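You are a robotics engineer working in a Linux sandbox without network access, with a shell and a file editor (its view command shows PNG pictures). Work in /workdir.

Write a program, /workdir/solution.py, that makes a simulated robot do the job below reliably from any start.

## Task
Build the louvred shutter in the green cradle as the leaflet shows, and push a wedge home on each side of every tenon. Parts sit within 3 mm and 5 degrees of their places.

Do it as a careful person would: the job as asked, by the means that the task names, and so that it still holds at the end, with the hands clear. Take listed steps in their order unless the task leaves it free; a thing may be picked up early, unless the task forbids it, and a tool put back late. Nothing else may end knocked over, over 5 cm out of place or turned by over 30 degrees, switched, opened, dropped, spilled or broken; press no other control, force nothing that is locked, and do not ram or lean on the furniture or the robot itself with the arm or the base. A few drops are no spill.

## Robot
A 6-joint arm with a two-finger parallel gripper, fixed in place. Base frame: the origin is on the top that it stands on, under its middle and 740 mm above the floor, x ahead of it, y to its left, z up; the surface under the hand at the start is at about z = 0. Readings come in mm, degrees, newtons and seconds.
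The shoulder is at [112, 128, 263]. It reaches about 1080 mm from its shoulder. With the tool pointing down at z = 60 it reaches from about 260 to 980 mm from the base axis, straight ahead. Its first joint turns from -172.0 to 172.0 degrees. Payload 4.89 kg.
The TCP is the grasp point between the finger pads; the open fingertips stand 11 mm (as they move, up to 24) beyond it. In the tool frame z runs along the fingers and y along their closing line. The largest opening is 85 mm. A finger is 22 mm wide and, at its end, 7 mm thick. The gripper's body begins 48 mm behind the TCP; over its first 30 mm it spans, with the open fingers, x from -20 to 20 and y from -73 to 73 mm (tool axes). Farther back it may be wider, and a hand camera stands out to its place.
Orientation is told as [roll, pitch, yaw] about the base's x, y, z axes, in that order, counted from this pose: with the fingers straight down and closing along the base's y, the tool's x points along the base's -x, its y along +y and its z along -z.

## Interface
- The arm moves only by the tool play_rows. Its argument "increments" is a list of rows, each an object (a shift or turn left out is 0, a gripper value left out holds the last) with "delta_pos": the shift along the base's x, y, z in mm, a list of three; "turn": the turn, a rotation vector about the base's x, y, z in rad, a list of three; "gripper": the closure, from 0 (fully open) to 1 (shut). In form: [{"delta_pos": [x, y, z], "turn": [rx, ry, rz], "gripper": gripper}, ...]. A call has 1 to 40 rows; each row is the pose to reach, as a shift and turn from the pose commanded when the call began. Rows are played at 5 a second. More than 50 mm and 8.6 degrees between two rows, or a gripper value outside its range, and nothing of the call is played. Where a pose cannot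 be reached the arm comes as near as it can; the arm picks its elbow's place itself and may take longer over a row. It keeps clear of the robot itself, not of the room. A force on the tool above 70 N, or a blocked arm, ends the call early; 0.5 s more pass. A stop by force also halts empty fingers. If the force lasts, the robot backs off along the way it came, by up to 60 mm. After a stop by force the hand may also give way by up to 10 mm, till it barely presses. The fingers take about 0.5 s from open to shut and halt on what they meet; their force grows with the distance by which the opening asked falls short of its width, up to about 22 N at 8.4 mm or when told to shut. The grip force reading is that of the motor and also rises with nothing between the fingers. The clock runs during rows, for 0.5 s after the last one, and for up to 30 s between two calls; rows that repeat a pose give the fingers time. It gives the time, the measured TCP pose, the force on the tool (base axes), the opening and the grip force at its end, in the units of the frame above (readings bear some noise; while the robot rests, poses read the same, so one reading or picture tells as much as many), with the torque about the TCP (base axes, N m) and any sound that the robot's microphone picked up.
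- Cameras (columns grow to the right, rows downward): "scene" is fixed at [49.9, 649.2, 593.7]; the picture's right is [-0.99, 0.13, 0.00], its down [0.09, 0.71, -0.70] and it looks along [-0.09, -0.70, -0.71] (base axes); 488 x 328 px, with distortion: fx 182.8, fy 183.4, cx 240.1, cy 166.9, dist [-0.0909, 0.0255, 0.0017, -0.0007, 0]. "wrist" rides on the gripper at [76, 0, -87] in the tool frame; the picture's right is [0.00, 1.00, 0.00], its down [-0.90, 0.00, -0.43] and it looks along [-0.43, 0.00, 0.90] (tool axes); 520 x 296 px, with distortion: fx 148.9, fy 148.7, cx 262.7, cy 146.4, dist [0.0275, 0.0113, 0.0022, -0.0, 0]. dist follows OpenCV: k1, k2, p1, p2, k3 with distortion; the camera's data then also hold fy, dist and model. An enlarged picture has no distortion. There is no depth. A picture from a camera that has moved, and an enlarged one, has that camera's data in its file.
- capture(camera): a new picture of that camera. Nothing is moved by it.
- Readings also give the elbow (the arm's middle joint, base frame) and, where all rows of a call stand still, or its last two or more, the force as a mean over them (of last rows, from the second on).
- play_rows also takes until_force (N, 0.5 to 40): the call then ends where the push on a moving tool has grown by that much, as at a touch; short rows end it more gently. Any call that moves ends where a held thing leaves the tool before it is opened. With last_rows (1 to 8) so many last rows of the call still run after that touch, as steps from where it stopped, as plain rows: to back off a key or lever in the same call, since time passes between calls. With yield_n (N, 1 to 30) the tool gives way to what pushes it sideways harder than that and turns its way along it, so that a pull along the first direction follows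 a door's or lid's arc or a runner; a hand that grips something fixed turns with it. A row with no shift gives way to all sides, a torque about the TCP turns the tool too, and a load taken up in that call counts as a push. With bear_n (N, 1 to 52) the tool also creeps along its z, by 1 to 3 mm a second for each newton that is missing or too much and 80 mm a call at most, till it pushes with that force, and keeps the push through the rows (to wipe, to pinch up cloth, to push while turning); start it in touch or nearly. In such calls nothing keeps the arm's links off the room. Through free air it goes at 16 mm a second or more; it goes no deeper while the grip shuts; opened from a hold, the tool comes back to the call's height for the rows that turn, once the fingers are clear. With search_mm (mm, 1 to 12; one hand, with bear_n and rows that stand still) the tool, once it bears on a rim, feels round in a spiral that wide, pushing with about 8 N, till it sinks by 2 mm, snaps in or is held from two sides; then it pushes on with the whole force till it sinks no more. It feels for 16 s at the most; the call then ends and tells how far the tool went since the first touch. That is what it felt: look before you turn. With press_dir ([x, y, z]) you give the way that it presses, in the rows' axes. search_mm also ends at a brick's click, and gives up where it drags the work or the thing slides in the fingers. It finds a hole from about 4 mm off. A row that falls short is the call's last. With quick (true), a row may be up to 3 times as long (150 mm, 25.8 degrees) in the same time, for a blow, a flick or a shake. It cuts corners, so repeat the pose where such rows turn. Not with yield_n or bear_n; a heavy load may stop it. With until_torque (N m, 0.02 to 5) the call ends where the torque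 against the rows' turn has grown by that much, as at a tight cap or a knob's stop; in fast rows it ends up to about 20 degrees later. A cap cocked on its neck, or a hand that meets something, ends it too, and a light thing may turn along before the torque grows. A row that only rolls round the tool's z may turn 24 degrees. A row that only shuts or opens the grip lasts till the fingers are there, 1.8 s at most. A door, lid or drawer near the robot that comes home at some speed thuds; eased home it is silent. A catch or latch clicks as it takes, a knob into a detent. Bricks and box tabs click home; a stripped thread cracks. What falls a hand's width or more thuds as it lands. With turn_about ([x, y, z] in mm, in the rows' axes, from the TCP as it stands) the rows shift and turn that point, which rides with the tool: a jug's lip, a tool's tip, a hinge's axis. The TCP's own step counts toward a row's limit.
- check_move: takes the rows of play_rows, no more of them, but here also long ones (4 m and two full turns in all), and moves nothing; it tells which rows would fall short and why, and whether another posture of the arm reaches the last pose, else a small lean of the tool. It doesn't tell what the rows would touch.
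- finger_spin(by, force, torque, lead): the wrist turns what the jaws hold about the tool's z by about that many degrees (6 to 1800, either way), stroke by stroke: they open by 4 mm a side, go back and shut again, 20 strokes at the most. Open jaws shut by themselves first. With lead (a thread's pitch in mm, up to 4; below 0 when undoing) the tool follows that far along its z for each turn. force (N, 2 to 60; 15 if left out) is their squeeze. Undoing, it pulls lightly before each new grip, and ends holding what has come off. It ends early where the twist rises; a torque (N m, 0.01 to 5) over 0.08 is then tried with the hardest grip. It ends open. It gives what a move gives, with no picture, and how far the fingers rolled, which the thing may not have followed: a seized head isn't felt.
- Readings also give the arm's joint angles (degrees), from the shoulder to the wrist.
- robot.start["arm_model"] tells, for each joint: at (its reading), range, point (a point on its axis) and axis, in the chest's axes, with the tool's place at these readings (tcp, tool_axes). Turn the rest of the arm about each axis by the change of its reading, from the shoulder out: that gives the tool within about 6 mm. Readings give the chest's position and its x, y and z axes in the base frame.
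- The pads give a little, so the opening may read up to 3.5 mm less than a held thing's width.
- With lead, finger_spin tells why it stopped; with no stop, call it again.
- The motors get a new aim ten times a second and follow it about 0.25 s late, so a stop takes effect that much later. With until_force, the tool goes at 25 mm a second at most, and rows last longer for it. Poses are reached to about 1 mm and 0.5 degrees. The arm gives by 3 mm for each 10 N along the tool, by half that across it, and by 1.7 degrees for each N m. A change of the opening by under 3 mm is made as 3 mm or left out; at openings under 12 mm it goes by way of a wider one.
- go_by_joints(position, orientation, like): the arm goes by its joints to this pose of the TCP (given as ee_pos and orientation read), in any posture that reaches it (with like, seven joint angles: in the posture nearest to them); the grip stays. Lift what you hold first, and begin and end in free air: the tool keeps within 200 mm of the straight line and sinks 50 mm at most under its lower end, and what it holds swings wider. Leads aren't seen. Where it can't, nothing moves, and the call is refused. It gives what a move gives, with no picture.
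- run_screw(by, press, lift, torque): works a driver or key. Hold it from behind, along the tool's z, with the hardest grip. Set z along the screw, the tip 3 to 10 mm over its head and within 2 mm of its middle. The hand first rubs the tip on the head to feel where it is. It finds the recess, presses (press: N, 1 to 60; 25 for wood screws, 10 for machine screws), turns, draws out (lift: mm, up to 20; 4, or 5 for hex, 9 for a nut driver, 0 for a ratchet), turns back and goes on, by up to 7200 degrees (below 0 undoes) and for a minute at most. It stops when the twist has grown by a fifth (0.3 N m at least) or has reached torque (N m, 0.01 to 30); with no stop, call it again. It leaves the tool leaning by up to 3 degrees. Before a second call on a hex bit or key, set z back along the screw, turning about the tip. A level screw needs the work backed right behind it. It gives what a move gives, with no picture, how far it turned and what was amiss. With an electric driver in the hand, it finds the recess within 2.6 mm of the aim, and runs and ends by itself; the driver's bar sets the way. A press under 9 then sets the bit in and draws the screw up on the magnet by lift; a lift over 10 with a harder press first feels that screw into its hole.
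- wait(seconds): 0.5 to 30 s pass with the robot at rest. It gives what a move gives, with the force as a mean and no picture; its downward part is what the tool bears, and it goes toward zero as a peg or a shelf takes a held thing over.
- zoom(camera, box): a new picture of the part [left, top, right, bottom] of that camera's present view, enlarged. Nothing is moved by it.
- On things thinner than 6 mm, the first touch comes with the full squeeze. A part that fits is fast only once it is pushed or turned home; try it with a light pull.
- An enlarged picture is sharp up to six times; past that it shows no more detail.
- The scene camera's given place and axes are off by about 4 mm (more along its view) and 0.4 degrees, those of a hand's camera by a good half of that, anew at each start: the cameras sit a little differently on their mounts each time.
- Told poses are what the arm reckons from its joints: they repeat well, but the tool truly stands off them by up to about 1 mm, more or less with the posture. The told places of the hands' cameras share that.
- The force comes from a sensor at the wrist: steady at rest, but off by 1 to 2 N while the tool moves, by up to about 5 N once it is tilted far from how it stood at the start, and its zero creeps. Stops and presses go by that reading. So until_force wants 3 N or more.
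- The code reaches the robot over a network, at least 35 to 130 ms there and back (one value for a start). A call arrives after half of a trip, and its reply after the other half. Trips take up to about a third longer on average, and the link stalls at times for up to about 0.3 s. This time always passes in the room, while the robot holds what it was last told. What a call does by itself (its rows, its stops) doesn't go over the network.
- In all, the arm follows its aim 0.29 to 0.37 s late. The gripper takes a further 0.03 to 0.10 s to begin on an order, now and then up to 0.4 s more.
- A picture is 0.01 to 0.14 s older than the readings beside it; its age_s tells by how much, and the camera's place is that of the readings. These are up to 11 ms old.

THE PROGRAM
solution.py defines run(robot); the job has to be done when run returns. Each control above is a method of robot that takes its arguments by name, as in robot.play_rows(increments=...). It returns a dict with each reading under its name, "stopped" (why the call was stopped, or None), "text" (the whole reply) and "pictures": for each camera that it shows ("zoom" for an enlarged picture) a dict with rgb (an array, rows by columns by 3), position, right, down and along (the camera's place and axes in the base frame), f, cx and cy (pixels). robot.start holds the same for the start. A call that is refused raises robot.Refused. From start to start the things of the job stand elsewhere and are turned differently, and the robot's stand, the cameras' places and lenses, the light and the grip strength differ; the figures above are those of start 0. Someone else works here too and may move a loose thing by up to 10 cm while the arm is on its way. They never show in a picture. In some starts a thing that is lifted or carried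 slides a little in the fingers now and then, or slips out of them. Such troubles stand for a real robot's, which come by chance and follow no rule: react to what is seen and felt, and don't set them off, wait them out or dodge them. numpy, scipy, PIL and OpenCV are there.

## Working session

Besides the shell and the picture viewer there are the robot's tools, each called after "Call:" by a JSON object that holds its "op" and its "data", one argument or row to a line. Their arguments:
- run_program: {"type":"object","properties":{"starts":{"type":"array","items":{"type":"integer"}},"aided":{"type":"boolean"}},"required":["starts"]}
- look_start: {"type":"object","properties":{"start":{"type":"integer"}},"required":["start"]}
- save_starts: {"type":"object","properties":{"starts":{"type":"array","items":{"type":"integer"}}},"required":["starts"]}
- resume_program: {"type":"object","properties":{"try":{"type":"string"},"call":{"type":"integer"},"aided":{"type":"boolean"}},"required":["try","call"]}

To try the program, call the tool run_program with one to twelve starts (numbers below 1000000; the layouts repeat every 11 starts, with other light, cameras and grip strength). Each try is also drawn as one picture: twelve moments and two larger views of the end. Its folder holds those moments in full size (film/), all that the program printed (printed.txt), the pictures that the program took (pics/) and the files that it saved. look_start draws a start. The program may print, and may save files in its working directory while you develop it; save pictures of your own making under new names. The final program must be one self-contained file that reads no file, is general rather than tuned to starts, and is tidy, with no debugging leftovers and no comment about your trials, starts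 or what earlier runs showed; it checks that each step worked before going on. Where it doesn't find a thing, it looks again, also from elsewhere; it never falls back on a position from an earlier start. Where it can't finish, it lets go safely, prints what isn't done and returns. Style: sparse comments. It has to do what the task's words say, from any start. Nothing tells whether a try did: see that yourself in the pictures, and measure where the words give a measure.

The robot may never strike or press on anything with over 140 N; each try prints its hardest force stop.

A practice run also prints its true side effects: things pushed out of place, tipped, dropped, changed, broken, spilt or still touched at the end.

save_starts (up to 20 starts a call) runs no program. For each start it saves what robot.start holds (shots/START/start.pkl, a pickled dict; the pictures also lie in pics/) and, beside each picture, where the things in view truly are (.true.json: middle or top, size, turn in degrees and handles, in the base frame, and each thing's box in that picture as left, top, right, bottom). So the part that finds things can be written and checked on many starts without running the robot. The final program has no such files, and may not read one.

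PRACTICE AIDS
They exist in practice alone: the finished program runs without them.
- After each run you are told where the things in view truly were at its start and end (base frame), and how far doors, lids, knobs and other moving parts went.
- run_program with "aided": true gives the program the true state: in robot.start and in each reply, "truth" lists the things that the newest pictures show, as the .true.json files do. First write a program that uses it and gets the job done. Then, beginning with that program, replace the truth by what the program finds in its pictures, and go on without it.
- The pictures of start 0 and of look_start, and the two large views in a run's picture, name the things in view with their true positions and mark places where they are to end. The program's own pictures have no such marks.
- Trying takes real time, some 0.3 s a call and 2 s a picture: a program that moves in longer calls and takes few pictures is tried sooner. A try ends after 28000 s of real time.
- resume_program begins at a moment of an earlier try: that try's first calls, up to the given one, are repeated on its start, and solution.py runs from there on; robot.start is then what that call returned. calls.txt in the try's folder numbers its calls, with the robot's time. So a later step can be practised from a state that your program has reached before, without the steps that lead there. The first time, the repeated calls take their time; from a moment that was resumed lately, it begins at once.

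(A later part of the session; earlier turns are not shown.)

```bash
cd /workdir/dev; cat a_geom.py b_arm.py c_kit.py c_parts.py
```

```text
"""Builds the louvred shutter: lower stile, slats, rails, upper stile, wedges."""
import collections
import itertools

import cv2
import numpy as np
from scipy import ndimage
from scipy.spatial.transform import Rotation

# ---------------------------------------------------------------- geometry

X, Y, Z = np.eye(3)
DOWN = np.diag([-1.0, 1.0, -1.0])
CORNERS = np.array(list(itertools.product((-1.0, 1.0), repeat=3)))


def vec(*values):
    return np.array(values, float)


def norm(v):
    return float(np.linalg.norm(v))


def unit(v):
    return np.asarray(v, float) / max(norm(v), 1e-12)


def cross(a, b):
    return vec(a[1] * b[2] - a[2] * b[1], a[2] * b[0] - a[0] * b[2], a[0] * b[1] - a[1] * b[0])


def exp_rot(w):
    return cv2.Rodrigues(np.array(w, float))[0]


def log_rot(R):
    return Rotation.from_matrix(R).as_rotvec()


def rot(axis, degrees):
    return exp_rot(unit(axis) * np.radians(degrees))


def angle(a, b):
    return float(np.degrees(np.arccos(np.clip(unit(a) @ unit(b), -1, 1))))


def heading(v):
    return float(np.degrees(np.arctan2(v[1], v[0])))


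def pose(p=(0, 0, 0), R=None):
    T = np.eye(4)
    T[:3, 3] = p
    if R is not None:
        T[:3, :3] = R
    return T


def level(x, y, z, yaw=0.0):
    return pose((x, y, z), rot(Z, yaw))


def inv(T):
    return pose(-T[:3, :3].T @ T[:3, 3], T[:3, :3].T)


def apply(T, points):
    return np.asarray(points, float) @ T[:3, :3].T + T[:3, 3]


def shifted(T, d):
    return pose(T[:3, 3] + d, T[:3, :3])


def turned(T, R, about):
    return pose(about + R @ (T[:3, 3] - about), R @ T[:3, :3])


def apart(A, B):
    """Distance (mm) and angle (degrees) between two poses."""
    cosine = (np.trace(A[:3, :3].T @ B[:3, :3]) - 1) / 2
    return norm(A[:3, 3] - B[:3, 3]), float(np.degrees(np.arccos(np.clip(cosine, -1, 1))))


def between(A, B, step=45.0, turn=8.0):
    """Evenly spaced poses after A, up to B."""
    d, w = B[:3, 3] - A[:3, 3], log_rot(B[:3, :3] @ A[:3, :3].T)
    n = max(1, int(np.ceil(max(norm(d) / step, np.degrees(norm(w)) / turn))))
    return [pose(A[:3, 3] + d * k / n, exp_rot(w * k / n) @ A[:3, :3]) for k in range(1, n + 1)]


class Boxes:
    """A set of oriented boxes: centres, axes (as columns) and half sizes."""

    def __init__(self, centres=(), axes=(), halves=()):
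        self.c = np.array(centres, float).reshape(-1, 3)
        self.a = np.array(axes, float).reshape(-1, 3, 3)
        self.h = np.array(halves, float).reshape(-1, 3)

    @staticmethod
    def spans(*spans):
        s = np.array(spans, float).reshape(-1, 3, 2)
        return Boxes(s.mean(2), [np.eye(3)] * len(s), np.abs(s[..., 1] - s[..., 0]) / 2)

    @staticmethod
    def join(sets):
        sets = list(sets) + [Boxes()]
        return Boxes(*(np.concatenate([getattr(s, k) for s in sets]) for k in "cah"))

    def __add__(self, other):
        return Boxes.join([self, other])

    def at(self, T):
        return Boxes(apply(T, self.c), T[:3, :3] @ self.a, self.h)

    def __getitem__(self, which):
        return Boxes(self.c[which], self.a[which], self.h[which])

    def grown(self, by):
        return Boxes(self.c, self.a, self.h + by)

    def corners(self):
        return self.c[:, None] + np.einsum("nij,nkj->nki", self.a, CORNERS * self.h[:, None])

    def gap(self, other, far=40.0):
        """A lower bound on the distance between the sets (separating axes), at most far."""
        if not len(self.c) or not len(other.c):
            return far
        reach = [np.einsum("nij,nj->ni", np.abs(s.a), s.h) for s in (self, other)]
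        d = other.c[None] - self.c[:, None]
        i, j = np.nonzero((np.abs(d) - reach[0][:, None] - reach[1][None]).max(2) < far)
        if not len(i):
            return far
        a, b = self.a[i].transpose(0, 2, 1), other.a[j].transpose(0, 2, 1)
        mixed = np.cross(a[:, :, None], b[:, None]).reshape(-1, 9, 3)
        length = np.linalg.norm(mixed, axis=2, keepdims=True)
        mixed = np.where(length > 1e-3, mixed / np.maximum(length, 1e-3), a[:, :1])
        axes = np.concatenate([a, b, mixed], 1)
        room = (np.abs(axes @ d[i, j][..., None]) - np.abs(axes @ self.a[i]) @ self.h[i][..., None]
                - np.abs(axes @ other.a[j]) @ other.h[j][..., None])
        return min(far, float(room.max(1).min()))

    def hide(self, eye, points, slack=0.6):
        """Which of the points lie behind a box, seen from the eye."""
        if not len(self.c) or not len(points):
            return np.zeros(len(points), bool)
        rays = points - eye
        length = np.linalg.norm(rays, axis=1)
        d = (rays / length[:, None]) @ self.a
        d = np.where(np.abs(d) < 1e-9, 1e-9, d)
        o = np.einsum("nij,ni->nj", self.a, eye - self.c)[:, None]
        one, two = (-self.h[:, None] - o) / d, (self.h[:, None] - o) / d
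        near, far = np.minimum(one, two).max(2), np.maximum(one, two).min(2)
        return ((near < far) & (near > 0) & (near < length - slack)).any(0)


# ---------------------------------------------------------------- the robot's shape

SHOULDER = vec(60, 0, 263)
UPPER_ARM, FOREARM, SIDE, WRIST, HAND = 425.0, 392.0, 134.0, 100.0, 242.1
JOINT_LOW = vec(-165, -90, 9, -62, 14, -172)
JOINT_HIGH = vec(165, 108, 161, 268, 166, 172)
FULL_OPENING = 85.0
GIVE = 0.3  # mm for each newton
LENS = pose((75.75, 0, -87), np.array([[0, 1, 0], [-0.90261, 0, -0.43046], [-0.43046, 0, 0.90261]]).T)
STAND = Boxes.spans((-145, 145, -215, 145, 78, 102), (-125, 125, -125, 125, 0, 78))
TRUNK = Boxes.spans((0, 120, -60, 60, 100, 330), (-140, -90, -215, -165, 100, 1200))
# How far the upper arm may lean back, by the first joint's angle, before the elbow meets the mast.
MAST_FIRST = (5, 20, 30, 40, 55, 70, 80, 90, 100, 110, 130, 165)
MAST_LEAN = (-90, -26, -20, -16.5, -15, -13, -10, -7, -3, 0, 4, 8)


def joints_for(T):
    """Joint angles (degrees) for a tool pose, elbow up; None where it is out of range."""
    t = T[:3, 2]
    w = T[:3, 3] - HAND * t - SHOULDER
    rho = np.hypot(w[0], w[1])
    if rho <= SIDE + 1:
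        return None
    q1 = np.arctan2(w[1], w[0]) - np.arcsin(SIDE / rho)
    out, left = vec(np.cos(q1), np.sin(q1), 0), vec(-np.sin(q1), np.cos(q1), 0)
    a = unit(cross(t, left))
    w = w - WRIST * a
    r, z = w @ out, w[2]
    bend = (r * r + z * z - UPPER_ARM ** 2 - FOREARM ** 2) / (2 * UPPER_ARM * FOREARM)
    if abs(bend) > 1:
        return None
    q3 = np.arccos(bend)
    q2 = np.arctan2(r, z) - np.arctan2(FOREARM * np.sin(q3), UPPER_ARM + FOREARM * bend)
    q4 = (q2 + q3 - np.arctan2(-a[2], a @ out) + 1.33) % (2 * np.pi) - 1.33
    q6 = np.arctan2(-cross(t, a) @ T[:3, 0], -a @ T[:3, 0])
    q = np.degrees([q1, q2, q3, q4, np.arccos(np.clip(t @ left, -1, 1)), q6])
    return q if (q >= JOINT_LOW).all() and (q <= JOINT_HIGH).all() else None


def arm_frames(q):
    """The tool's pose and the arm's links (as boxes) at these joint angles."""
    q1, q2, q3, q4, q5, q6 = np.radians(q)
    out, left = vec(np.cos(q1), np.sin(q1), 0), vec(-np.sin(q1), np.cos(q1), 0)
    upper, fore = (out * np.sin(b) + Z * np.cos(b) for b in (q2, q2 + q3))
    a = out * np.cos(q2 + q3 - q4) - Z * np.sin(q2 + q3 - q4)
    t = cross(left, a) * np.sin(q5) + left * np.cos(q5)
    x = -a * np.cos(q6) - cross(t, a) * np.sin(q6)
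    elbow = SHOULDER + UPPER_ARM * upper
    wrist = elbow + FOREARM * fore
    neck = wrist + SIDE * left + WRIST * a
    links = [(SHOULDER + 138 * left + upper * 212, upper, left, (275, 58, 58)),
             (elbow + 7 * left + fore * 196, fore, left, (240, 48, 48)),
             (wrist + 40 * left, left, a, (92, 42, 42)),
             (neck - 55 * a, a, left, (100, 42, 42)),
             (neck + 25 * t, t, a, (80, 42, 42))]
    boxes = Boxes([k[0] for k in links], [np.array([k[1], k[2], cross(k[1], k[2])]).T for k in links],
                  [k[3] for k in links])
    return pose(neck + HAND * t, np.array([x, cross(t, x), t]).T), boxes


def tip_reach(width):
    """How far the fingertips stand beyond the TCP."""
    return np.sqrt(57.5 ** 2 - (width / 2 - 5.7) ** 2) - 33.0


def finger_boxes(width):
    tip, h = tip_reach(width), width / 2
    steps = [(11, 7.5, 0, 38), (8, 15.5, 6, 14), (8, 19, 14, 24), (11, 25, 24, 38), (20, 31, 38, 58)]
    return Boxes.spans(*[(-x, x, s * h, s * (h + y), tip - a, tip - b) for s in (-1, 1) for x, y, a, b in steps])


def palm_boxes(width):
    wide = 62 + 11 * width / FULL_OPENING
    return Boxes.spans((-20, 20, -wide, wide, -95, tip_reach(width) - 58), (-39, 39, -44, 44, -145, -72),
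                       (35, 104, -24, 24, -132, -78), (-62, -35, -20, 20, -128, -72))


def hand_boxes(width):
    return finger_boxes(width) + palm_boxes(width)


def self_clear(q, links, hand):
    """Whether the arm and hand keep off the robot itself."""
    if q[1] < np.interp(q[0], MAST_FIRST, MAST_LEAN):
        return False
    return ((hand + links[2:]).gap(links[:1] + TRUNK, 25) >= 20 and hand.gap(links[1:2], 25) >= 15
            and hand.gap(STAND, 25) >= 8)


# ---------------------------------------------------------------- pictures and motion


class Trouble(Exception):
    """A step did not work; it may be tried again."""


def tool_turn(yaw, pitch=0.0, roll=0.0):
    return rot(Z, yaw) @ rot(Y, pitch) @ rot(X, roll) @ DOWN


class Picture:
    """An undistorted picture. Its camera rides on the mount, so it gains from later calibration."""

    def __init__(self, data, arm=None):
        self.f, self.centre = data["f"], vec(data["cx"], data["cy"])
        self.rgb = np.ascontiguousarray(data["rgb"])
        self.size = vec(self.rgb.shape[1], self.rgb.shape[0])
        if "dist" in data:
            seen = np.array([[self.f, 0, data["cx"]], [0, data["fy"], data["cy"]], [0, 0, 1]])
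            ideal = np.array([[self.f, 0, data["cx"]], [0, self.f, data["cy"]], [0, 0, 1]])
            self.rgb = cv2.undistort(self.rgb, seen, np.array(data["dist"], float), None, ideal)
        u, _, v = np.linalg.svd(np.array([data["right"], data["down"], data["along"]]).T)
        self.told = pose(data["position"], u @ v)
        self.arm = arm
        self.tool = self.told @ inv(LENS) if arm else None
        self.hand = hand_boxes(arm.width).at(self.tool) if arm else Boxes()
        self.body = arm_frames(arm.q)[1][:2] + STAND + TRUNK if arm else Boxes()
        self.cache = {}

    @property
    def camera(self):
        return self.told @ self.arm.mount if self.arm else self.told

    @property
    def eye(self):
        return self.camera[:3, 3]

    def project(self, points):
        """Pixels and depths of points."""
        local = apply(inv(self.camera), points)
        depth = np.maximum(local[..., 2], 1.0)
        return self.centre + self.f * local[..., :2] / depth[..., None], local[..., 2]

    def rays(self, pixels):
        flat = (np.asarray(pixels, float) - self.centre) / self.f
        return np.concatenate([flat, np.ones_like(flat[..., :1])], -1) @ self.camera[:3, :3].T

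    def on_plane(self, pixels, z):
        rays = self.rays(pixels)
        return self.eye + rays * ((z - self.eye[2]) / np.minimum(rays[..., 2:], -1e-3))

    def holds(self, points, border=2):
        pixels, depth = self.project(points)
        return (depth > 20) & (pixels >= border).all(-1) & (pixels <= self.size - 1 - border).all(-1)


class Arm:
    """The robot's controls in terms of poses, with the last readings."""

    def __init__(self, robot):
        self.robot = robot
        self.mount, self.bias = np.eye(4), np.eye(4)
        self.lens = robot.start["pictures"]["wrist"]
        self.read(robot.start)
        # Poses are counted as the wrist camera's place tells them.
        tool = Picture(self.lens, self).tool
        self.bias = pose(tool[:3, 3] - self.T[:3, 3], tool[:3, :3] @ self.T[:3, :3].T)
        self.read(robot.start)
        self.aim, self.opening = self.T.copy(), FULL_OPENING

    def read(self, reply):
        roll, pitch, yaw = reply["orientation"]
        self.T = pose(self.bias[:3, 3] + reply["ee_pos"], self.bias[:3, :3] @ tool_turn(yaw, pitch, roll))
        self.q = np.array(reply["joint angles"], float)[[0, 1, 3, 4, 5, 6]]
        self.force = np.array(reply["contact_force"], float)
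        self.torque = np.array(reply["ft_torque"], float)
        self.width = max(0.0, float(reply["gripper_width"]))
        self.squeeze = float(reply["grip_force"])
        self.stopped = reply["stopped"]
        self.short = "out of reach" in reply["text"]

    def rows(self, path):
        closure = float(np.clip(1 - self.opening / FULL_OPENING, 0, 1))
        return [{"delta_pos": (T[:3, 3] - self.aim[:3, 3]).tolist(),
                 "turn": log_rot(T[:3, :3] @ self.aim[:3, :3].T).tolist(), "gripper": closure} for T in path]

    def play(self, path, opening=None, **options):
        """Plays poses as rows; False if the move ended early."""
        if opening is not None:
            self.opening = opening
        dense = []
        for T in path:
            dense += between(dense[-1] if dense else self.aim, T, 49.0, 8.5)
        while dense:
            count = min(len(dense), 40)
            count = next((k for k in range(1, count) if apart(self.aim, dense[k])[1] > 170), count)
            chunk, dense = dense[:count], dense[count:]
            self.read(self.robot.play_rows(increments=self.rows(chunk), **options))
            if self.stopped or self.short:
                self.aim = self.T.copy()
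                return False
            self.aim = chunk[-1]
        return True

    def wait(self, seconds=0.5):
        self.read(self.robot.wait(seconds=seconds))

    def pixels(self, points):
        """Where the points show in the wrist camera's whole view."""
        lens = self.lens
        local = apply(inv(self.T @ LENS @ self.mount), np.reshape(points, (-1, 3)))
        flat = np.clip(local[:, :2] / np.maximum(local[:, 2:], 20), -2, 2)
        r2 = (flat ** 2).sum(1, keepdims=True)
        return vec(lens["cx"], lens["cy"]) + lens["f"] * flat * (1 + lens["dist"][0] * r2 + lens["dist"][1] * r2 ** 2)

    def picture(self, points, border=1.1):
        """An enlarged wrist picture that holds the points."""
        pixels, size = self.pixels(points), vec(*self.lens["rgb"].shape[1::-1])
        half = size / 2 * np.clip((border * np.ptp(pixels, axis=0) / size).max(), 1 / 6, 0.9)
        middle = np.clip((pixels.min(0) + pixels.max(0)) / 2, half, size - half)
        box = [int(round(v)) for v in (*(middle - half), *(middle + half))]
        return Picture(self.robot.zoom(camera="wrist", box=box)["pictures"]["zoom"], self)

    def mosaic(self, points, zoom):
        """Pictures, enlarged about that much, that hold the points between them."""
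        pixels, size = self.pixels(points), vec(*self.lens["rgb"].shape[1::-1])
        seen = ((pixels > 0) & (pixels < size)).all(1)
        points, pixels = points[seen], pixels[seen] - pixels[seen].min(0, initial=np.inf)
        span = pixels.max(0, initial=0) + 1
        tiles = pixels // (span / np.ceil(span * zoom / size)) @ (1, 100)
        return [self.picture(points[tiles == k], 1.15) for k in np.unique(tiles) if (tiles == k).mean() > 0.02]
# ---------------------------------------------------------------- the kit


class Shape:
    """A thing's bulk (boxes), the edges by which it is recognised, and the ways to hold it."""

    def __init__(self, *spans):
        self.solid = Boxes.spans(*spans)
        self.edges = np.zeros((0, 5, 3))
        self.turns, self.grasps, self.hulls = [np.eye(4)], [], []
        self.foot = vec(0, 0, self.solid.corners()[..., 2].min(initial=0))
        self.rests, self.size = [pose(-self.foot)], np.abs(self.solid.corners()).max(initial=0)

    def add(self, T, a, b, one, two, dark=(0, 0, 0)):
        """An edge from a to b between two faces (their normals); dark points into a hole."""
        edge = np.vstack([apply(T, [a, b]), np.array([one, two, dark], float) @ T[:3, :3].T])
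        self.edges = np.concatenate([self.edges, edge[None]])

    def loft(self, *rings):
        """A body through rectangles (z, half x, half y), from the lowest up."""
        loops = [ring(hx, hy, z) for z, hx, hy in rings]
        self.hulls.append(np.vstack(loops))
        T, faces = np.eye(4), [[-Z] * 4]
        for low, high in zip(loops, loops[1:]):
            faces.append([unit(cross(low[k] - low[k - 1], high[k] - low[k])) for k in range(4)])
            if low[0, 2] != high[0, 2]:
                for k in range(4):
                    self.add(T, low[k - 1], high[k - 1], faces[-1][k - 1], faces[-1][k])
        faces.append([Z] * 4)
        for loop, below, above in zip(loops, faces, faces[1:]):
            for k in range(4):
                self.add(T, loop[k - 1], loop[k], below[k], above[k])
        return self

    def holes(self, places, hx, hy, dark=True):
        for T in places:
            loop = ring(hx, hy, 0)
            for k in range(4):
                self.add(T, loop[k - 1], loop[k], Z, Z, -unit(loop[k - 1] + loop[k]) * dark)
        return self

    def include(self, other, T):
        self.solid += other.solid.at(T)
        edges = other.edges @ T[:3, :3].T
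        edges[:, :2] += T[:3, 3]
        self.edges = np.concatenate([self.edges, edges])
        return self

    def plate(self, outline, z):
        """The upper edges of an upright body with this outline (anticlockwise)."""
        loop = [vec(x, y, z) for x, y in outline]
        for k in range(len(loop)):
            self.add(np.eye(4), loop[k - 1], loop[k], Z, unit(cross(loop[k] - loop[k - 1], Z)))
        return self


def ring(hx, hy, z):
    return np.array([(hx, hy, z), (-hx, hy, z), (-hx, -hy, z), (hx, -hy, z)], float)


def outline(x0, x1, y0, y1):
    return [(x1, y1), (x0, y1), (x0, y0), (x1, y0)]


def block(hx, hy, hz):
    return Shape((-hx, hx, -hy, hy, -hz, hz)).loft((-hz, hx, hy), (hz, hx, hy))


def cradle_shape():
    sides = list(itertools.product((-1, 1), repeat=2))
    shape = Shape((-173, 173, -75, 75, 0, PLATE), *[(s * 106, s * 171.5, t * 18, t * 33.3, PLATE, 31.3) for s, t in sides],
                  *[(s * 161.5, s * 171.5, -33, 33, PLATE, 31.3) for s in (-1, 1)])
    shape.plate(outline(-173, 173, -75, 75), PLATE)
    for s, (c, z) in itertools.product((-1, 1), ((0, 29.6), (1.8, 32))):
        half = [(172.5 - c, 34 - c), (105.3 + c, 34 - c), (105.3 + c, 17.6 + c), (160.8 + c, 17.6 + c)]
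        shape.plate([(s * x, s * y) for x, y in half + [(x, -y) for x, y in half[::-1]]], z)
    return shape


def board_shape(racks, holes, hx, hy):
    shape = Shape((-125, 125, -165, 165, 0, BOARD), *[(x0, x1, -y, y, BOARD, RACK) for x0, x1, y in racks])
    for x0, x1, y in racks:
        shape.plate(outline(x0, x1, -y, y), RACK)
    return shape.plate(outline(-125, 125, -165, 165), BOARD).holes([level(x, y, RACK) for x, y in holes], hx, hy)


def leaflet_shape():
    shape = Shape(*[(-211, 211, 25 * k, 195, 0, 44 * k) for k in range(1, 7)])
    slope = pose((0, 0, 2), rot(X, 60.3))
    shape.solid += Boxes.spans((-211, 211, -3, 305, -30, 0.5)).at(slope)
    return shape.holes([slope @ pose((0, 151.5, 0))], 210.5, 151.5, dark=False)


PLATE, BOARD, RACK = 14.0, 8.0, 22.0
MORTISES = (-138.0, 0.0, 138.0)
SLOTS = (-105.0, -81.0, -57.0, -33.0, 33.0, 57.0, 81.0, 105.0)
SLAT_PLACES = [(x, y) for x in (-70.0, -2.0) for y in (-120.0, -40.0, 40.0, 120.0)]
RAIL_PLACES = [(80.0, y) for y in (-110.0, 0.0, 110.0)]
WEDGE_PLACES = [(71.0, y) for y in range(-125, 126, 50)]

CRADLE, LEAFLET = cradle_shape(), leaflet_shape()
SLAT_BOARD = board_shape([(-97, 25, 144.5), (53, 89, 144)], WEDGE_PLACES, 6.2, 3.5)
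STILE_BOARD = board_shape([(52, 108, 140)], RAIL_PLACES, 10.2, 6.2)
LOWER = block(160, 17, 15).holes([level(x, 0, 15) for x in MORTISES], 10.15, 6.25)
LOWER.holes([level(x, 0, 15, 45) for x in SLOTS], 16.15, 3.7)
UPPER = block(160, 17, 15).holes([level(x, 0, 15) for x in MORTISES], 17.65, 6.3)
SLAT = Shape((-16, 16, -3.5, 3.5, -55.5, 55.5))
SLAT.loft((-55.5, 15, 2.5), (-54.5, 16, 3.5), (54.5, 16, 3.5), (55.5, 15, 2.5))
RAIL = Shape((-18, 18, -17, 17, -53.5, 36.5), (-10, 10, -6, 6, -66.5, 66.5))
RAIL.loft((-66.5, 9, 5), (-65.5, 10, 6), (-53.5, 10, 6)).loft((-53.5, 18, 17), (36.5, 18, 17))
RAIL.loft((36.5, 10, 6), (64.7, 10, 6), (66.3, 8.5, 4.5))
WEDGE = Shape((-4, 4, -6, 6, 6, 17), (-3, 3, -6, 6, -6, 6), (-2.3, 2.3, -6, 6, -17, -6))
WEDGE.loft((-17, 2.2, 5.8), (17, 4.65, 5.8))
SLAT.turns = [np.eye(4), pose(R=rot(Y, 180))]
for _side in (1, -1):
    SLAT.rests += [pose(3.5 * Z, rot(X, 90 * _side))]
    RAIL.rests += [pose(17 * Z, rot(X, 90 * _side)), pose(18 * Z, rot(Y, 90 * _side))]
    WEDGE.rests += [pose(5.8 * Z, rot(X, 90 * _side)), pose(3.4 * Z, rot(Y, 85.9 * _side))]
BOARDS = {SLAT_BOARD: (SLAT, [level(x, y, BOARD + 55.5) for x, y in SLAT_PLACES]),
          STILE_BOARD: (RAIL, [level(x, y, RACK + 53.5) for x, y in RAIL_PLACES])}
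STILES = (LOWER, UPPER)
KIT = {LOWER: 1, UPPER: 1, RAIL: 3, SLAT: 8, WEDGE: 6}
NAMES = {LOWER: "lower stile", UPPER: "upper stile", RAIL: "rail", SLAT: "slat", WEDGE: "wedge"}


class Grasp:
    """A way to hold a part: the tool's pose in its frame, with the fingers leaning about their closing line.

    A skewed grasp comes in askew, for parts at the end of the arm's reach."""

    def __init__(self, closing, width, tip, lean, cost, skew=0.0, length=Z, up=Z):
        along = rot(closing, lean) @ -up
        self.width, self.skew, self.cost = width, skew, cost + abs(lean) / 2 + 3 * abs(skew)
        self.tool = pose(tip - tip_reach(width) * along, np.array([cross(closing, along), closing, along]).T)
        self.pads = pose(tip - 8 * along, np.array([cross(closing, up), closing, up]).T)
        self.pick = turned(self.tool, rot(length, skew), self.pads[:3, 3])
        self.lean = lean


def pinches(closing, width, points, bite, leans, cost=0.0, skews=(0,), length=Z):
    """Grasps whose fingertips reach by the bite past one of the points."""
    return [Grasp(s * closing, width, point + bite * rot(s * closing, lean) @ -Z, lean, cost + 3 * k, skew, length)
            for k, point in enumerate(points) for lean in leans for s in (1, -1) for skew in skews]


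def low_tip(closing, lean, up, down):
    """Where the fingertips' middle is, from the corner of theirs that is farthest down."""
    edge = cross(closing, rot(closing, lean) @ up)
    return -11 * edge * np.sign(round(edge @ down, 6))


def nips(closing, width, heights, reach):
    """Grasps for a thin part that lies flat: the pads' low corners reach that far past its axis."""
    grasps = []
    for z, s, lean in itertools.product(heights, (1, -1), both(38, 45, 52, 62, 72, 90, 110, 130)):
        down = unit(rot(s * closing, lean) @ -Z * (1, 1, 0))
        tip = z * Z + reach * down + low_tip(s * closing, lean, Z, down)
        grasps.append(Grasp(s * closing, width, tip, lean, 8 + heights[0] - z))
    return grasps


def tenon_grasps(closing, width, shoulder):
    """Grasps by a tenon, with the fingers just clear of its shoulder."""
    out = np.sign(shoulder)
    return [Grasp(s * closing, width, (shoulder + out * (2 + 11 * np.sin(np.radians(abs(slant))))) * Z
                  + 5 * rot(s * closing, slant) @ -Z * out * (1, 1, 0), slant, 70, up=out * Z)
            for s in (1, -1) for slant in both(35, 50, 65, 90)]


def spans(width, rest):
    """Grasps from end to end, to take a lying part out of a narrow place."""
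    up, reach = rest[2, :3], rest[2, 3] - 1.3
    length = unit(Z - up * up[2])
    ways = [(0, side) for side in [0] + both(3, 5.5, 8)] + [(lean, 0) for lean in both(20, 35, 50)]
    return [Grasp(s * length, width, side * cross(length, up) - reach * up + low_tip(s * length, lean, up, -up),
                  lean, 60 + 2 * abs(side), up=up) for s in (1, -1) for lean, side in ways]


def both(*values):
    return [s * v for v in values for s in (1, -1)]


LEANS = [0] + both(12, 25, 38, 45, 52)
SKEWS = [0] + both(6, 12, 17)
LOWER.grasps = UPPER.grasps = pinches(Y, 34, [(x, 0, 3) for x in (0, 14, -14)], 11, LEANS[:5], 0, SKEWS, X)
SLAT.grasps = pinches(X, 32, [(0, y, 44) for y in (0, 4, -4, 7, -7)], 9, LEANS[:7]) + nips(X, 32, (46, 20), 2.2)
for _closing, _width in ((Y, 34), (X, 36)):
    RAIL.grasps += pinches(_closing, _width, [(0, 0, 24)], 10, LEANS, _width - 34)
    RAIL.grasps += pinches(_closing, _width, [(0, 0, -6)], 8, both(65, 78, 90, 102, 115, 130), 0, SKEWS)
for _shoulder in (-53.5, 36.5):
    RAIL.grasps += tenon_grasps(X, 20, _shoulder) + tenon_grasps(Y, 12, _shoulder)
WEDGE.grasps = (pinches(Y, 11.6, [(0, 0, 11)], 4, LEANS) + pinches(X, 8.6, [(0, 0, 11)], 4, LEANS, 25)
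                + nips(Y, 11.6, (12, 9), 3.0) + nips(X, 8.6, (12,), 4.5))
for _rest in WEDGE.rests[1:]:
    WEDGE.grasps += spans(34, _rest)
```

```bash
cd /workdir/dev; cat d_fit.py d_find.py
```

```text
# ---------------------------------------------------------------- fitting shapes to pictures


def freedom(frame, shifts, turns):
    """Twists about the frame's origin, one for each free axis, as large as they are in doubt."""
    twists = [np.r_[s * frame[:3, k], 0, 0, 0] for k, s in enumerate(shifts) if s]
    for k, s in enumerate(turns):
        if s:
            w = np.radians(s) * frame[:3, k]
            twists.append(np.r_[cross(frame[:3, 3], w), w])
    return np.array(twists).reshape(-1, 6)


def resting(T, shift, turn, rise=0.0, tip=0.0):
    return freedom(pose(T[:3, 3]), (shift, shift, rise), (tip, tip, turn))


def twisted(T, twist):
    v, w = twist[:3], twist[3:]
    return pose(T[:3, 3] + v + cross(w, T[:3, 3]), exp_rot(w) @ T[:3, :3])


def edge_points(shape, T, picture, others):
    """Visible points along the shape's edges, with their edge's direction and number."""
    edges = shape.edges
    a, b = apply(T, edges[:, 0]), apply(T, edges[:, 1])
    sight = picture.eye - (a + b) / 2
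    distance = np.linalg.norm(sight, axis=1)
    facing = np.einsum("nij,nj->ni", edges[:, 2:4] @ T[:3, :3].T, sight / distance[:, None])
    pixels = np.linalg.norm(picture.project(a)[0] - picture.project(b)[0], axis=1)
    counts = np.where((facing.max(1) > 0.04) & (pixels > 5), np.clip(pixels / 7, 1, 40), 0).astype(int)
    which = np.repeat(np.arange(len(edges)), counts)
    share = np.concatenate([(np.arange(n) + 0.8) / (n + 0.6) for n in counts])
    points = a[which] + (b - a)[which] * share[:, None]
    seen = picture.holds(points, 4)
    seen[seen] = ~(shape.solid.grown(-0.4).at(T) + others + picture.hand.grown(1.5)).hide(picture.eye, points[seen])
    which = which[seen]
    along = (b - a)[which] / np.linalg.norm(b - a, axis=1)[which, None]
    return points[seen], along, edges[which, 4] @ T[:3, :3].T, which


class Sighting:
    """The contrast steps that a picture shows across a shape's predicted edges."""

    def __init__(self, shape, T, picture, others, twists, spread):
        points, along, dark, which = edge_points(shape, T, picture, others)
        self.count = len(points)
        if not self.count:
            return
        camera = picture.camera
        pixels, depth = picture.project(points)
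        tangent = picture.project(points + 0.1 * along)[0] - pixels
        tangent /= np.maximum(np.linalg.norm(tangent, axis=1, keepdims=True), 1e-9)
        self.normal = normal = np.c_[-tangent[:, 1], tangent[:, 0]]
        local = np.c_[normal * picture.f, -((pixels - picture.centre) * normal).sum(1)] / depth[:, None]
        slope = local @ camera[:3, :3].T
        self.by_twist = np.c_[slope, np.cross(points, slope)] @ twists.T
        self.by_mount = -np.c_[local, np.cross(apply(inv(camera), points), local)]
        self.scale = picture.f / depth
        self.weight = np.minimum(1.0, 5.0 / np.bincount(which)[which])
        self.points, self.pixels, self.which = points, pixels, which

        reach = int(np.clip(spread * np.linalg.norm(self.by_twist, axis=1).max() + 5, 6, 70))
        steps = np.arange(-reach, reach + 0.1, 0.5)
        if "smooth" not in picture.cache:
            picture.cache["smooth"] = cv2.GaussianBlur(picture.rgb.astype(np.float32), (0, 0), 0.6)
        profile = 0
        for side in (-1.5, 0, 1.5):
            at = ((pixels + side * tangent)[:, None] + normal[:, None] * steps[:, None]).astype(np.float32)
            profile = profile + cv2.remap(picture.cache["smooth"], at[..., 0], at[..., 1], cv2.INTER_CUBIC,
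                                          borderMode=cv2.BORDER_REPLICATE) / 3
        change = 2 * ndimage.gaussian_filter1d(profile, 1.4, axis=1, order=1, mode="nearest")
        size = np.linalg.norm(change, axis=2)
        darker = -np.sign(change.sum(2))
        strength = size / (size + 4 + 0.04 * profile.mean(2))
        strength[darker * np.sign((slope * dark).sum(1))[:, None] < 0] = 0
        left, middle, right = size[:, :-2], size[:, 1:-1], size[:, 2:]
        strength = np.where((middle > left) & (middle >= right), strength[:, 1:-1], 0) ** 2
        offset = steps[1:-1] + 0.25 * (left - right) / np.minimum(left - 2 * middle + right, -1e-6)
        best = np.argsort(-strength, axis=1)[:, :3 + reach // 8]
        self.offset, self.strength, self.darker = (np.take_along_axis(v, best, 1).astype(np.float32)
                                                   for v in (offset, strength, darker[:, 1:-1]))

    def match(self, predicted, width):
        miss = (self.offset - predicted[..., None].astype(np.float32)) / np.float32(width)
        return self.strength * np.exp(-0.5 * miss * miss)


class Fit:
    """A shape's pose from its edges in pictures: T, and support (the share of edges found)."""

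    MOUNT_DOUBT = np.r_[2.5, 2.5, 4.0, np.radians([0.25] * 3)]

    def __init__(self, shape, T, pictures, twists, others=Boxes(), search=True, calibrate=False):
        self.T, self.support, self.count = T, 0.0, 0
        moved = np.zeros(len(twists) + 6 * calibrate)
        for stage in range(0 if search else 1, 4):
            seen = [Sighting(shape, self.T, p, others, twists, (2.5, 0.7, 0.0, 0.0)[stage]) for p in pictures]
            self.seen = seen = [s for s in seen if s.count]
            self.count = sum(s.count for s in seen)
            if self.count < 6:
                self.support = 0.0
                return
            slopes = [np.c_[s.by_twist, s.by_mount * self.MOUNT_DOUBT] if calibrate else s.by_twist for s in seen]
            step = self.settle(seen, slopes, moved, stage) if stage else self.search(seen, slopes)
            moved = moved + step
            if calibrate:
                change = step[-6:] * self.MOUNT_DOUBT
                pictures[0].arm.mount = pictures[0].arm.mount @ pose(change[:3], exp_rot(change[3:]))
            self.T = twisted(T, moved[:len(twists)] @ twists)

    @staticmethod
    def search(seen, slopes):
        """The step within the doubt that brings most edges onto contrast."""
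        random, count = np.random.default_rng(0), slopes[0].shape[1]
        doubt = max(np.sqrt((J ** 2).sum(1).mean()) for J in slopes)
        trials, size = np.vstack([np.zeros(count), 1.2 * random.normal(size=(900, count))]), 0.3
        for _ in range(7):
            width = max(1.2, 0.8 * size * doubt)
            score = sum(s.match(trials @ J.T, width).max(2) @ np.sqrt(s.weight) for s, J in zip(seen, slopes))
            trials = trials[np.argsort(-score * (1 - 0.012 * (trials ** 2).sum(1)))[:20]]
            best = trials[0]
            trials = np.vstack([trials, np.repeat(trials, 15, 0) + size * random.normal(size=(300, count))])
            size *= 0.68
        return best

    def settle(self, seen, slopes, moved, stage):
        """Least squares on the nearest steps. Each picture may be a little bloated and shifted."""
        first = len(moved)
        known = np.r_[moved, np.zeros(3 * len(seen))]
        x = np.zeros_like(known)
        for width in ((3.0, 2.2, 1.6), (1.8, 1.3, 1.0), (1.3, 1.0, 0.9, 0.9))[stage - 1]:
            lhs, rhs, found, total = np.eye(len(x)), -known, 0.0, 0.0
            for k, (s, slope) in enumerate(zip(seen, slopes)):
                J = np.c_[slope, np.zeros((s.count, 3 * len(seen)))]
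                if len(seen) > 1:
                    J[:, first + 3 * k:first + 3 * k + 2] = 0.25 * s.normal * s.scale[:, None]
                match = s.match(J @ x, width + 0.3)
                pick = np.arange(s.count), match.argmax(1)
                J[:, first + 3 * k + 2] = 0.4 * s.darker[pick]
                s.miss = s.offset[pick] - J @ x
                match = s.strength[pick] * np.exp(-0.5 * (s.miss / width) ** 2)
                s.trust = match / (match + 0.12)
                w = s.weight * s.trust * np.sqrt(s.strength[pick]) / 0.5 ** 2
                lhs, rhs = lhs + J.T @ (J * w[:, None]), rhs + J.T @ (w * s.offset[pick])
                found, total = found + np.sqrt(s.weight) @ s.trust, total + np.sqrt(s.weight).sum()
            x = np.linalg.solve(lhs, rhs)
        self.support = found / total
        self.doubt = np.sqrt(np.diag(np.linalg.inv(lhs))[:first])
        return x[:first]


# ---------------------------------------------------------------- finding things by colour

CELL = 5.0


def tints(picture):
    """Logarithms of the red, green and blue."""
    if "tints" not in picture.cache:
        picture.cache["tints"] = np.log(cv2.GaussianBlur(picture.rgb, (0, 0), 0.7) + np.float32(8)).transpose(2, 0, 1)
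    return picture.cache["tints"]


def sample(picture, field, points):
    """The field's values where the points show, and zero where they don't."""
    at = picture.project(points)[0].astype(np.float32)
    return cv2.remap(np.float32(field), at[..., 0], at[..., 1], cv2.INTER_LINEAR) * picture.holds(points)


def greens(picture):
    r, g, b = tints(picture)
    return (g > r) & (2 * g - r - b > 0.27) & (r > b)


def find_cradle(pictures):
    """The green plate's rough pose (its y away from the robot), or None."""
    x, y = np.meshgrid(np.arange(-700, 1100, CELL), np.arange(-1000, 1000, CELL))
    grid, evidence = np.dstack([x, y, np.full_like(x, 10)]), 0
    for picture in pictures:
        r, _, b = tints(picture)
        evidence = evidence + sample(picture, 1.1 * greens(picture) - 1.0 * (b - r > 0.04) - 0.1, grid)
    evidence = np.float32(np.clip(evidence, -1, 1.3))
    kx, ky = np.meshgrid(*[np.arange(-45, 46) * CELL] * 2)
    best, found = 0.35, None
    for yaw in range(0, 180, 3):
        u, v = np.abs(np.dstack([kx, ky]) @ rot(Z, yaw)[:2, :2]).transpose(2, 0, 1)
        inside = (u < 175) & (v < 75)
        around = (u < 195) & (v < 100) & ~inside
        score = (cv2.filter2D(evidence, -1, np.float32(inside))
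                 - 0.5 * cv2.filter2D(np.maximum(evidence, -0.3), -1, np.float32(around))) / inside.sum()
        if score.max() > best:
            k = np.unravel_index(score.argmax(), score.shape)
            away = (rot(Z, yaw) @ Y) @ grid[k] > 0
            best, found = score.max(), level(x[k], y[k], 0, yaw if away else yaw + 180)
    return found


def hue(picture, shape, cast, height):
    """How much each pixel looks like the shape's stuff, from -1 to 1; cast is the table's red over blue."""
    r, g, b = tints(picture)
    warm = r - b - cast
    if shape is WEDGE:
        size = int(picture.f * 12 / norm(picture.on_plane(picture.size / 2, height) - picture.eye)) * 2 + 5
        red = cv2.GaussianBlur(r - g, (0, 0), 0.8)
        ground = cv2.morphologyEx(cv2.GaussianBlur(red, (0, 0), 2), cv2.MORPH_OPEN, np.ones((size, size)))
        field = np.minimum(red - ground - 0.11, red - cast / 3 - 0.2) / 0.06
    elif shape is SLAT:
        field = (warm - 0.65) / 0.12
    elif shape in BOARDS:
        field = (warm - 0.09) / 0.05
    else:
        bright = np.minimum(g - max(np.percentile(g, 99.5), 5.3) + 0.14, warm - 0.03) / 0.05
        field = np.maximum.reduce([(warm * np.exp(r) - 48) / 14, (warm - 0.55) / 0.1, bright])
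    return np.where(greens(picture), -1, np.clip(field, -1, 1))


def covered(picture, boxes, stage=Boxes()):
    """The pixels that the boxes take up, but for what lies behind the stage's top."""
    pixels = np.dstack(np.meshgrid(*[(np.arange(n // 4) + 0.5) * n / (n // 4) - 0.5 for n in picture.size]))
    far = picture.eye + 3000 * picture.rays(pixels).reshape(-1, 3)
    if len(stage.c):
        on_top = picture.on_plane(pixels, stage.corners()[..., 2].max() + 3).reshape(-1, 3)
        far = np.where((tops_under(stage.grown(5), on_top) > 0)[:, None], on_top, far)
    mask = np.float32(boxes.hide(picture.eye, far).reshape(pixels.shape[:2]))
    return cv2.resize(mask, picture.rgb.shape[1::-1]) > 0.2


def tops_under(boxes, points):
    """The height of the highest of the level boxes that each point lies on or over; else zero."""
    local = np.einsum("nij,...ni->...nj", boxes.a, points[..., None, :] - boxes.c)
    tops = (boxes.c + boxes.h)[:, 2]
    under = (np.abs(local) < boxes.h)[..., :2].all(-1) & (tops < points[..., 2:] + 15)
    return (under * tops).max(-1, initial=0)


class Hunt:
    """Looks for poses in which a shape's stuff shows inside it, and not around it, in all of the pictures."""

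    def __init__(self, shape, pictures, scout, known, allowed):
        self.shape, self.pictures, self.allowed = shape, pictures, allowed
        self.random = random = np.random.default_rng(2)
        self.floors, self.decoys = scout.floors(), np.reshape(scout.decoys[shape], (-1, 3))
        stage = scout.stage() if shape is WEDGE else Boxes()
        self.levels = [0] if shape in BOARDS else [0, 0, BOARD, BOARD, PLATE, RACK, *(stage.c + stage.h)[:, 2]]
        self.fields = [np.float32(hue(p, shape, scout.cast, max(self.levels) ** 0.9 + 4)
                                  * ~covered(p, known.grown(2) + p.hand.grown(3) + p.body, stage)) for p in pictures]
        boxes = shape.solid[:1] if shape in BOARDS else shape.solid
        corners, self.margin = boxes.corners(), 3 + boxes.h.max() / 25
        self.reach = np.linalg.norm(corners, axis=2).max()
        which = random.integers(len(boxes.c), size=300)
        spread = random.uniform(-1, 1, (300, 3))
        self.inner = np.vstack([*boxes.grown(-0.8).corners(), (boxes.c[which] + 0.9 * spread * boxes.h[which])[:50]])
        spread[np.arange(300), random.integers(3, size=300)] *= 1e6
        outer = boxes.c[which] + np.clip(spread, -1, 1) * (boxes.h[which] + self.margin)
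        clear = (np.abs(outer[:, None] - boxes.c) - boxes.h).max(2).min(1) > 0.9 * self.margin
        self.outer = outer[clear & ((np.abs(spread[:, 2]) < 1) | (boxes.h[:, 2].max() > 30))][:60]

    def scores(self, poses):
        points = np.vstack([self.inner, self.outer]) @ poses[:, :3, :3].transpose(0, 2, 1) + poses[:, None, :3, 3]
        total, count, least = np.zeros(points.shape[:2]), np.zeros(points.shape[:2]), np.ones(points.shape[:2])
        for picture, field in zip(self.pictures, self.fields):
            near = picture.holds(poses[:, :3, 3], -picture.f * self.reach / 250)
            if near.any():
                values = sample(picture, field, points[near])
                total[near] += values
                count[near] += values != 0
                least[near] = np.where(values != 0, np.minimum(least[near], values), least[near])
        n = len(self.inner)
        inside, around = (total / (count + 0.5))[:, :n].mean(1), (np.maximum(least, 0) * (count > 0))[:, n:].mean(1)
        return inside - 0.8 * around - self.oddness(poses)

    def oddness(self, poses):
        """A penalty for floating, for sinking into the table and for places that deceived before."""
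        places = poses[:, :3, 3]
        lowest = (poses[:, 2, :3] @ self.inner.T).min(1) + places[:, 2]
        floating = np.maximum(lowest - np.maximum(tops_under(self.floors, places), BOARD) - 1, 0)
        decoys = (np.linalg.norm(places[:, None] - self.decoys, axis=2) < 35).sum(1)
        return 0.01 * floating + 0.03 * np.maximum(-lowest, 0) + 0.15 * decoys + 2 * ~self.allowed(places)

    def seeds(self, count):
        """Resting poses that touch pixels of the right colour."""
        random, poses = self.random, []
        rests = np.array([[level(0, 0, 0, yaw) @ T for yaw in range(0, 360, 5)] for T in self.shape.rests]).reshape(-1, 4, 4)
        for picture, field in zip(self.pictures, self.fields):
            pixels = np.argwhere(field > 0.2)[:, ::-1]
            for height in self.levels:
                spots = picture.on_plane(pixels, height + 12)
                able = pixels[self.allowed(spots, 40 + self.reach / 2)
                              & (tops_under(self.floors.grown((20, 20, 0)), spots) >= height)]
                if len(able):
                    n = min(count // len(self.levels), 2 * len(able)) + 1
                    T = rests[random.integers(len(rests), size=n)]
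                    T[:, 2, 3] += height
                    p = np.einsum("nij,nj->ni", T[:, :3, :3], self.inner[random.integers(len(self.inner), size=n)]) + T[:, :3, 3]
                    T[:, :3, 3] += picture.on_plane(able[random.integers(len(able), size=n)], p[:, 2:]) - p
                    poses.append(T)
        return np.concatenate(poses + [np.zeros((0, 4, 4))])

    def best(self):
        """The best score and its pose."""
        poses, free = self.seeds(6000 // len(self.pictures)), self.shape not in BOARDS
        if not len(poses):
            return -1.0, None
        for size, keep in zip(0.65 ** np.arange(8), (60, 40, 30, 20, 12, 8, 6, 6)):
            kept = []
            for T in poses[np.argsort(-self.scores(poses))[:400]]:
                if len(kept) < keep and all(np.abs((T - K)[:3] * (*[self.reach] * 3, 1)).max() > size * self.reach / 4 for K in kept):
                    kept.append(T)
            poses = np.repeat(kept, 20, 0)
            steps = size * self.random.normal(size=(len(poses), 6)) * (np.arange(len(poses)) % 20 > 0)[:, None]
            steps *= self.random.random(steps.shape) < 0.6
            poses[:, :3, :3] = Rotation.from_rotvec(steps[:, :3] * (0.05 * free, 0.05 * free, 0.25)).as_matrix() @ poses[:, :3, :3]
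            poses[:, :3, 3] += steps[:, 3:] * (self.reach / 5, self.reach / 5, 4 * free)
        scores = self.scores(poses)
        return scores.max(), poses[scores.argmax()]

    def strike(self, T):
        """Takes the shape at this pose out of the pictures."""
        for picture, field in zip(self.pictures, self.fields):
            field[covered(picture, self.shape.solid.grown(self.margin).at(T))] = 0


class Match(Hunt):
    """A hunt round one place, where the shape's outline has to cover its stuff."""

    def __init__(self, shape, pictures, scout, known, T):
        radius = 28 + shape.size / 5
        super().__init__(shape, pictures, scout, known,
                         lambda p, margin=0: np.linalg.norm(p - T[:3, 3], axis=-1) < radius + margin)
        self.decoys = self.decoys[:0]
        for picture, field in zip(pictures, self.fields):
            field[(field > 0) & ~covered(picture, shape.solid.grown(radius).at(T))] = 0

    def scores(self, poses):
        gain, total = np.zeros(len(poses)), 1.0
        for picture, field in zip(self.pictures, self.fields):
            small = cv2.resize(field, None, fx=0.5, fy=0.5, interpolation=cv2.INTER_AREA)
            total += np.maximum(small, 0).sum()
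            hulls = [picture.project(hull @ poses[:, :3, :3].transpose(0, 2, 1) + poses[:, None, :3, 3])[0]
                     for hull in self.shape.hulls]
            for k, outlines in enumerate(zip(*[np.int32(4 * hull - 2) for hull in hulls])):
                mask = np.zeros(small.shape, np.uint8)
                for points in outlines:
                    cv2.fillConvexPoly(mask, cv2.convexHull(points), 1, shift=3)
                gain[k] += cv2.mean(small, mask)[0] * cv2.countNonZero(mask)
        return gain / total - self.oddness(poses)
```

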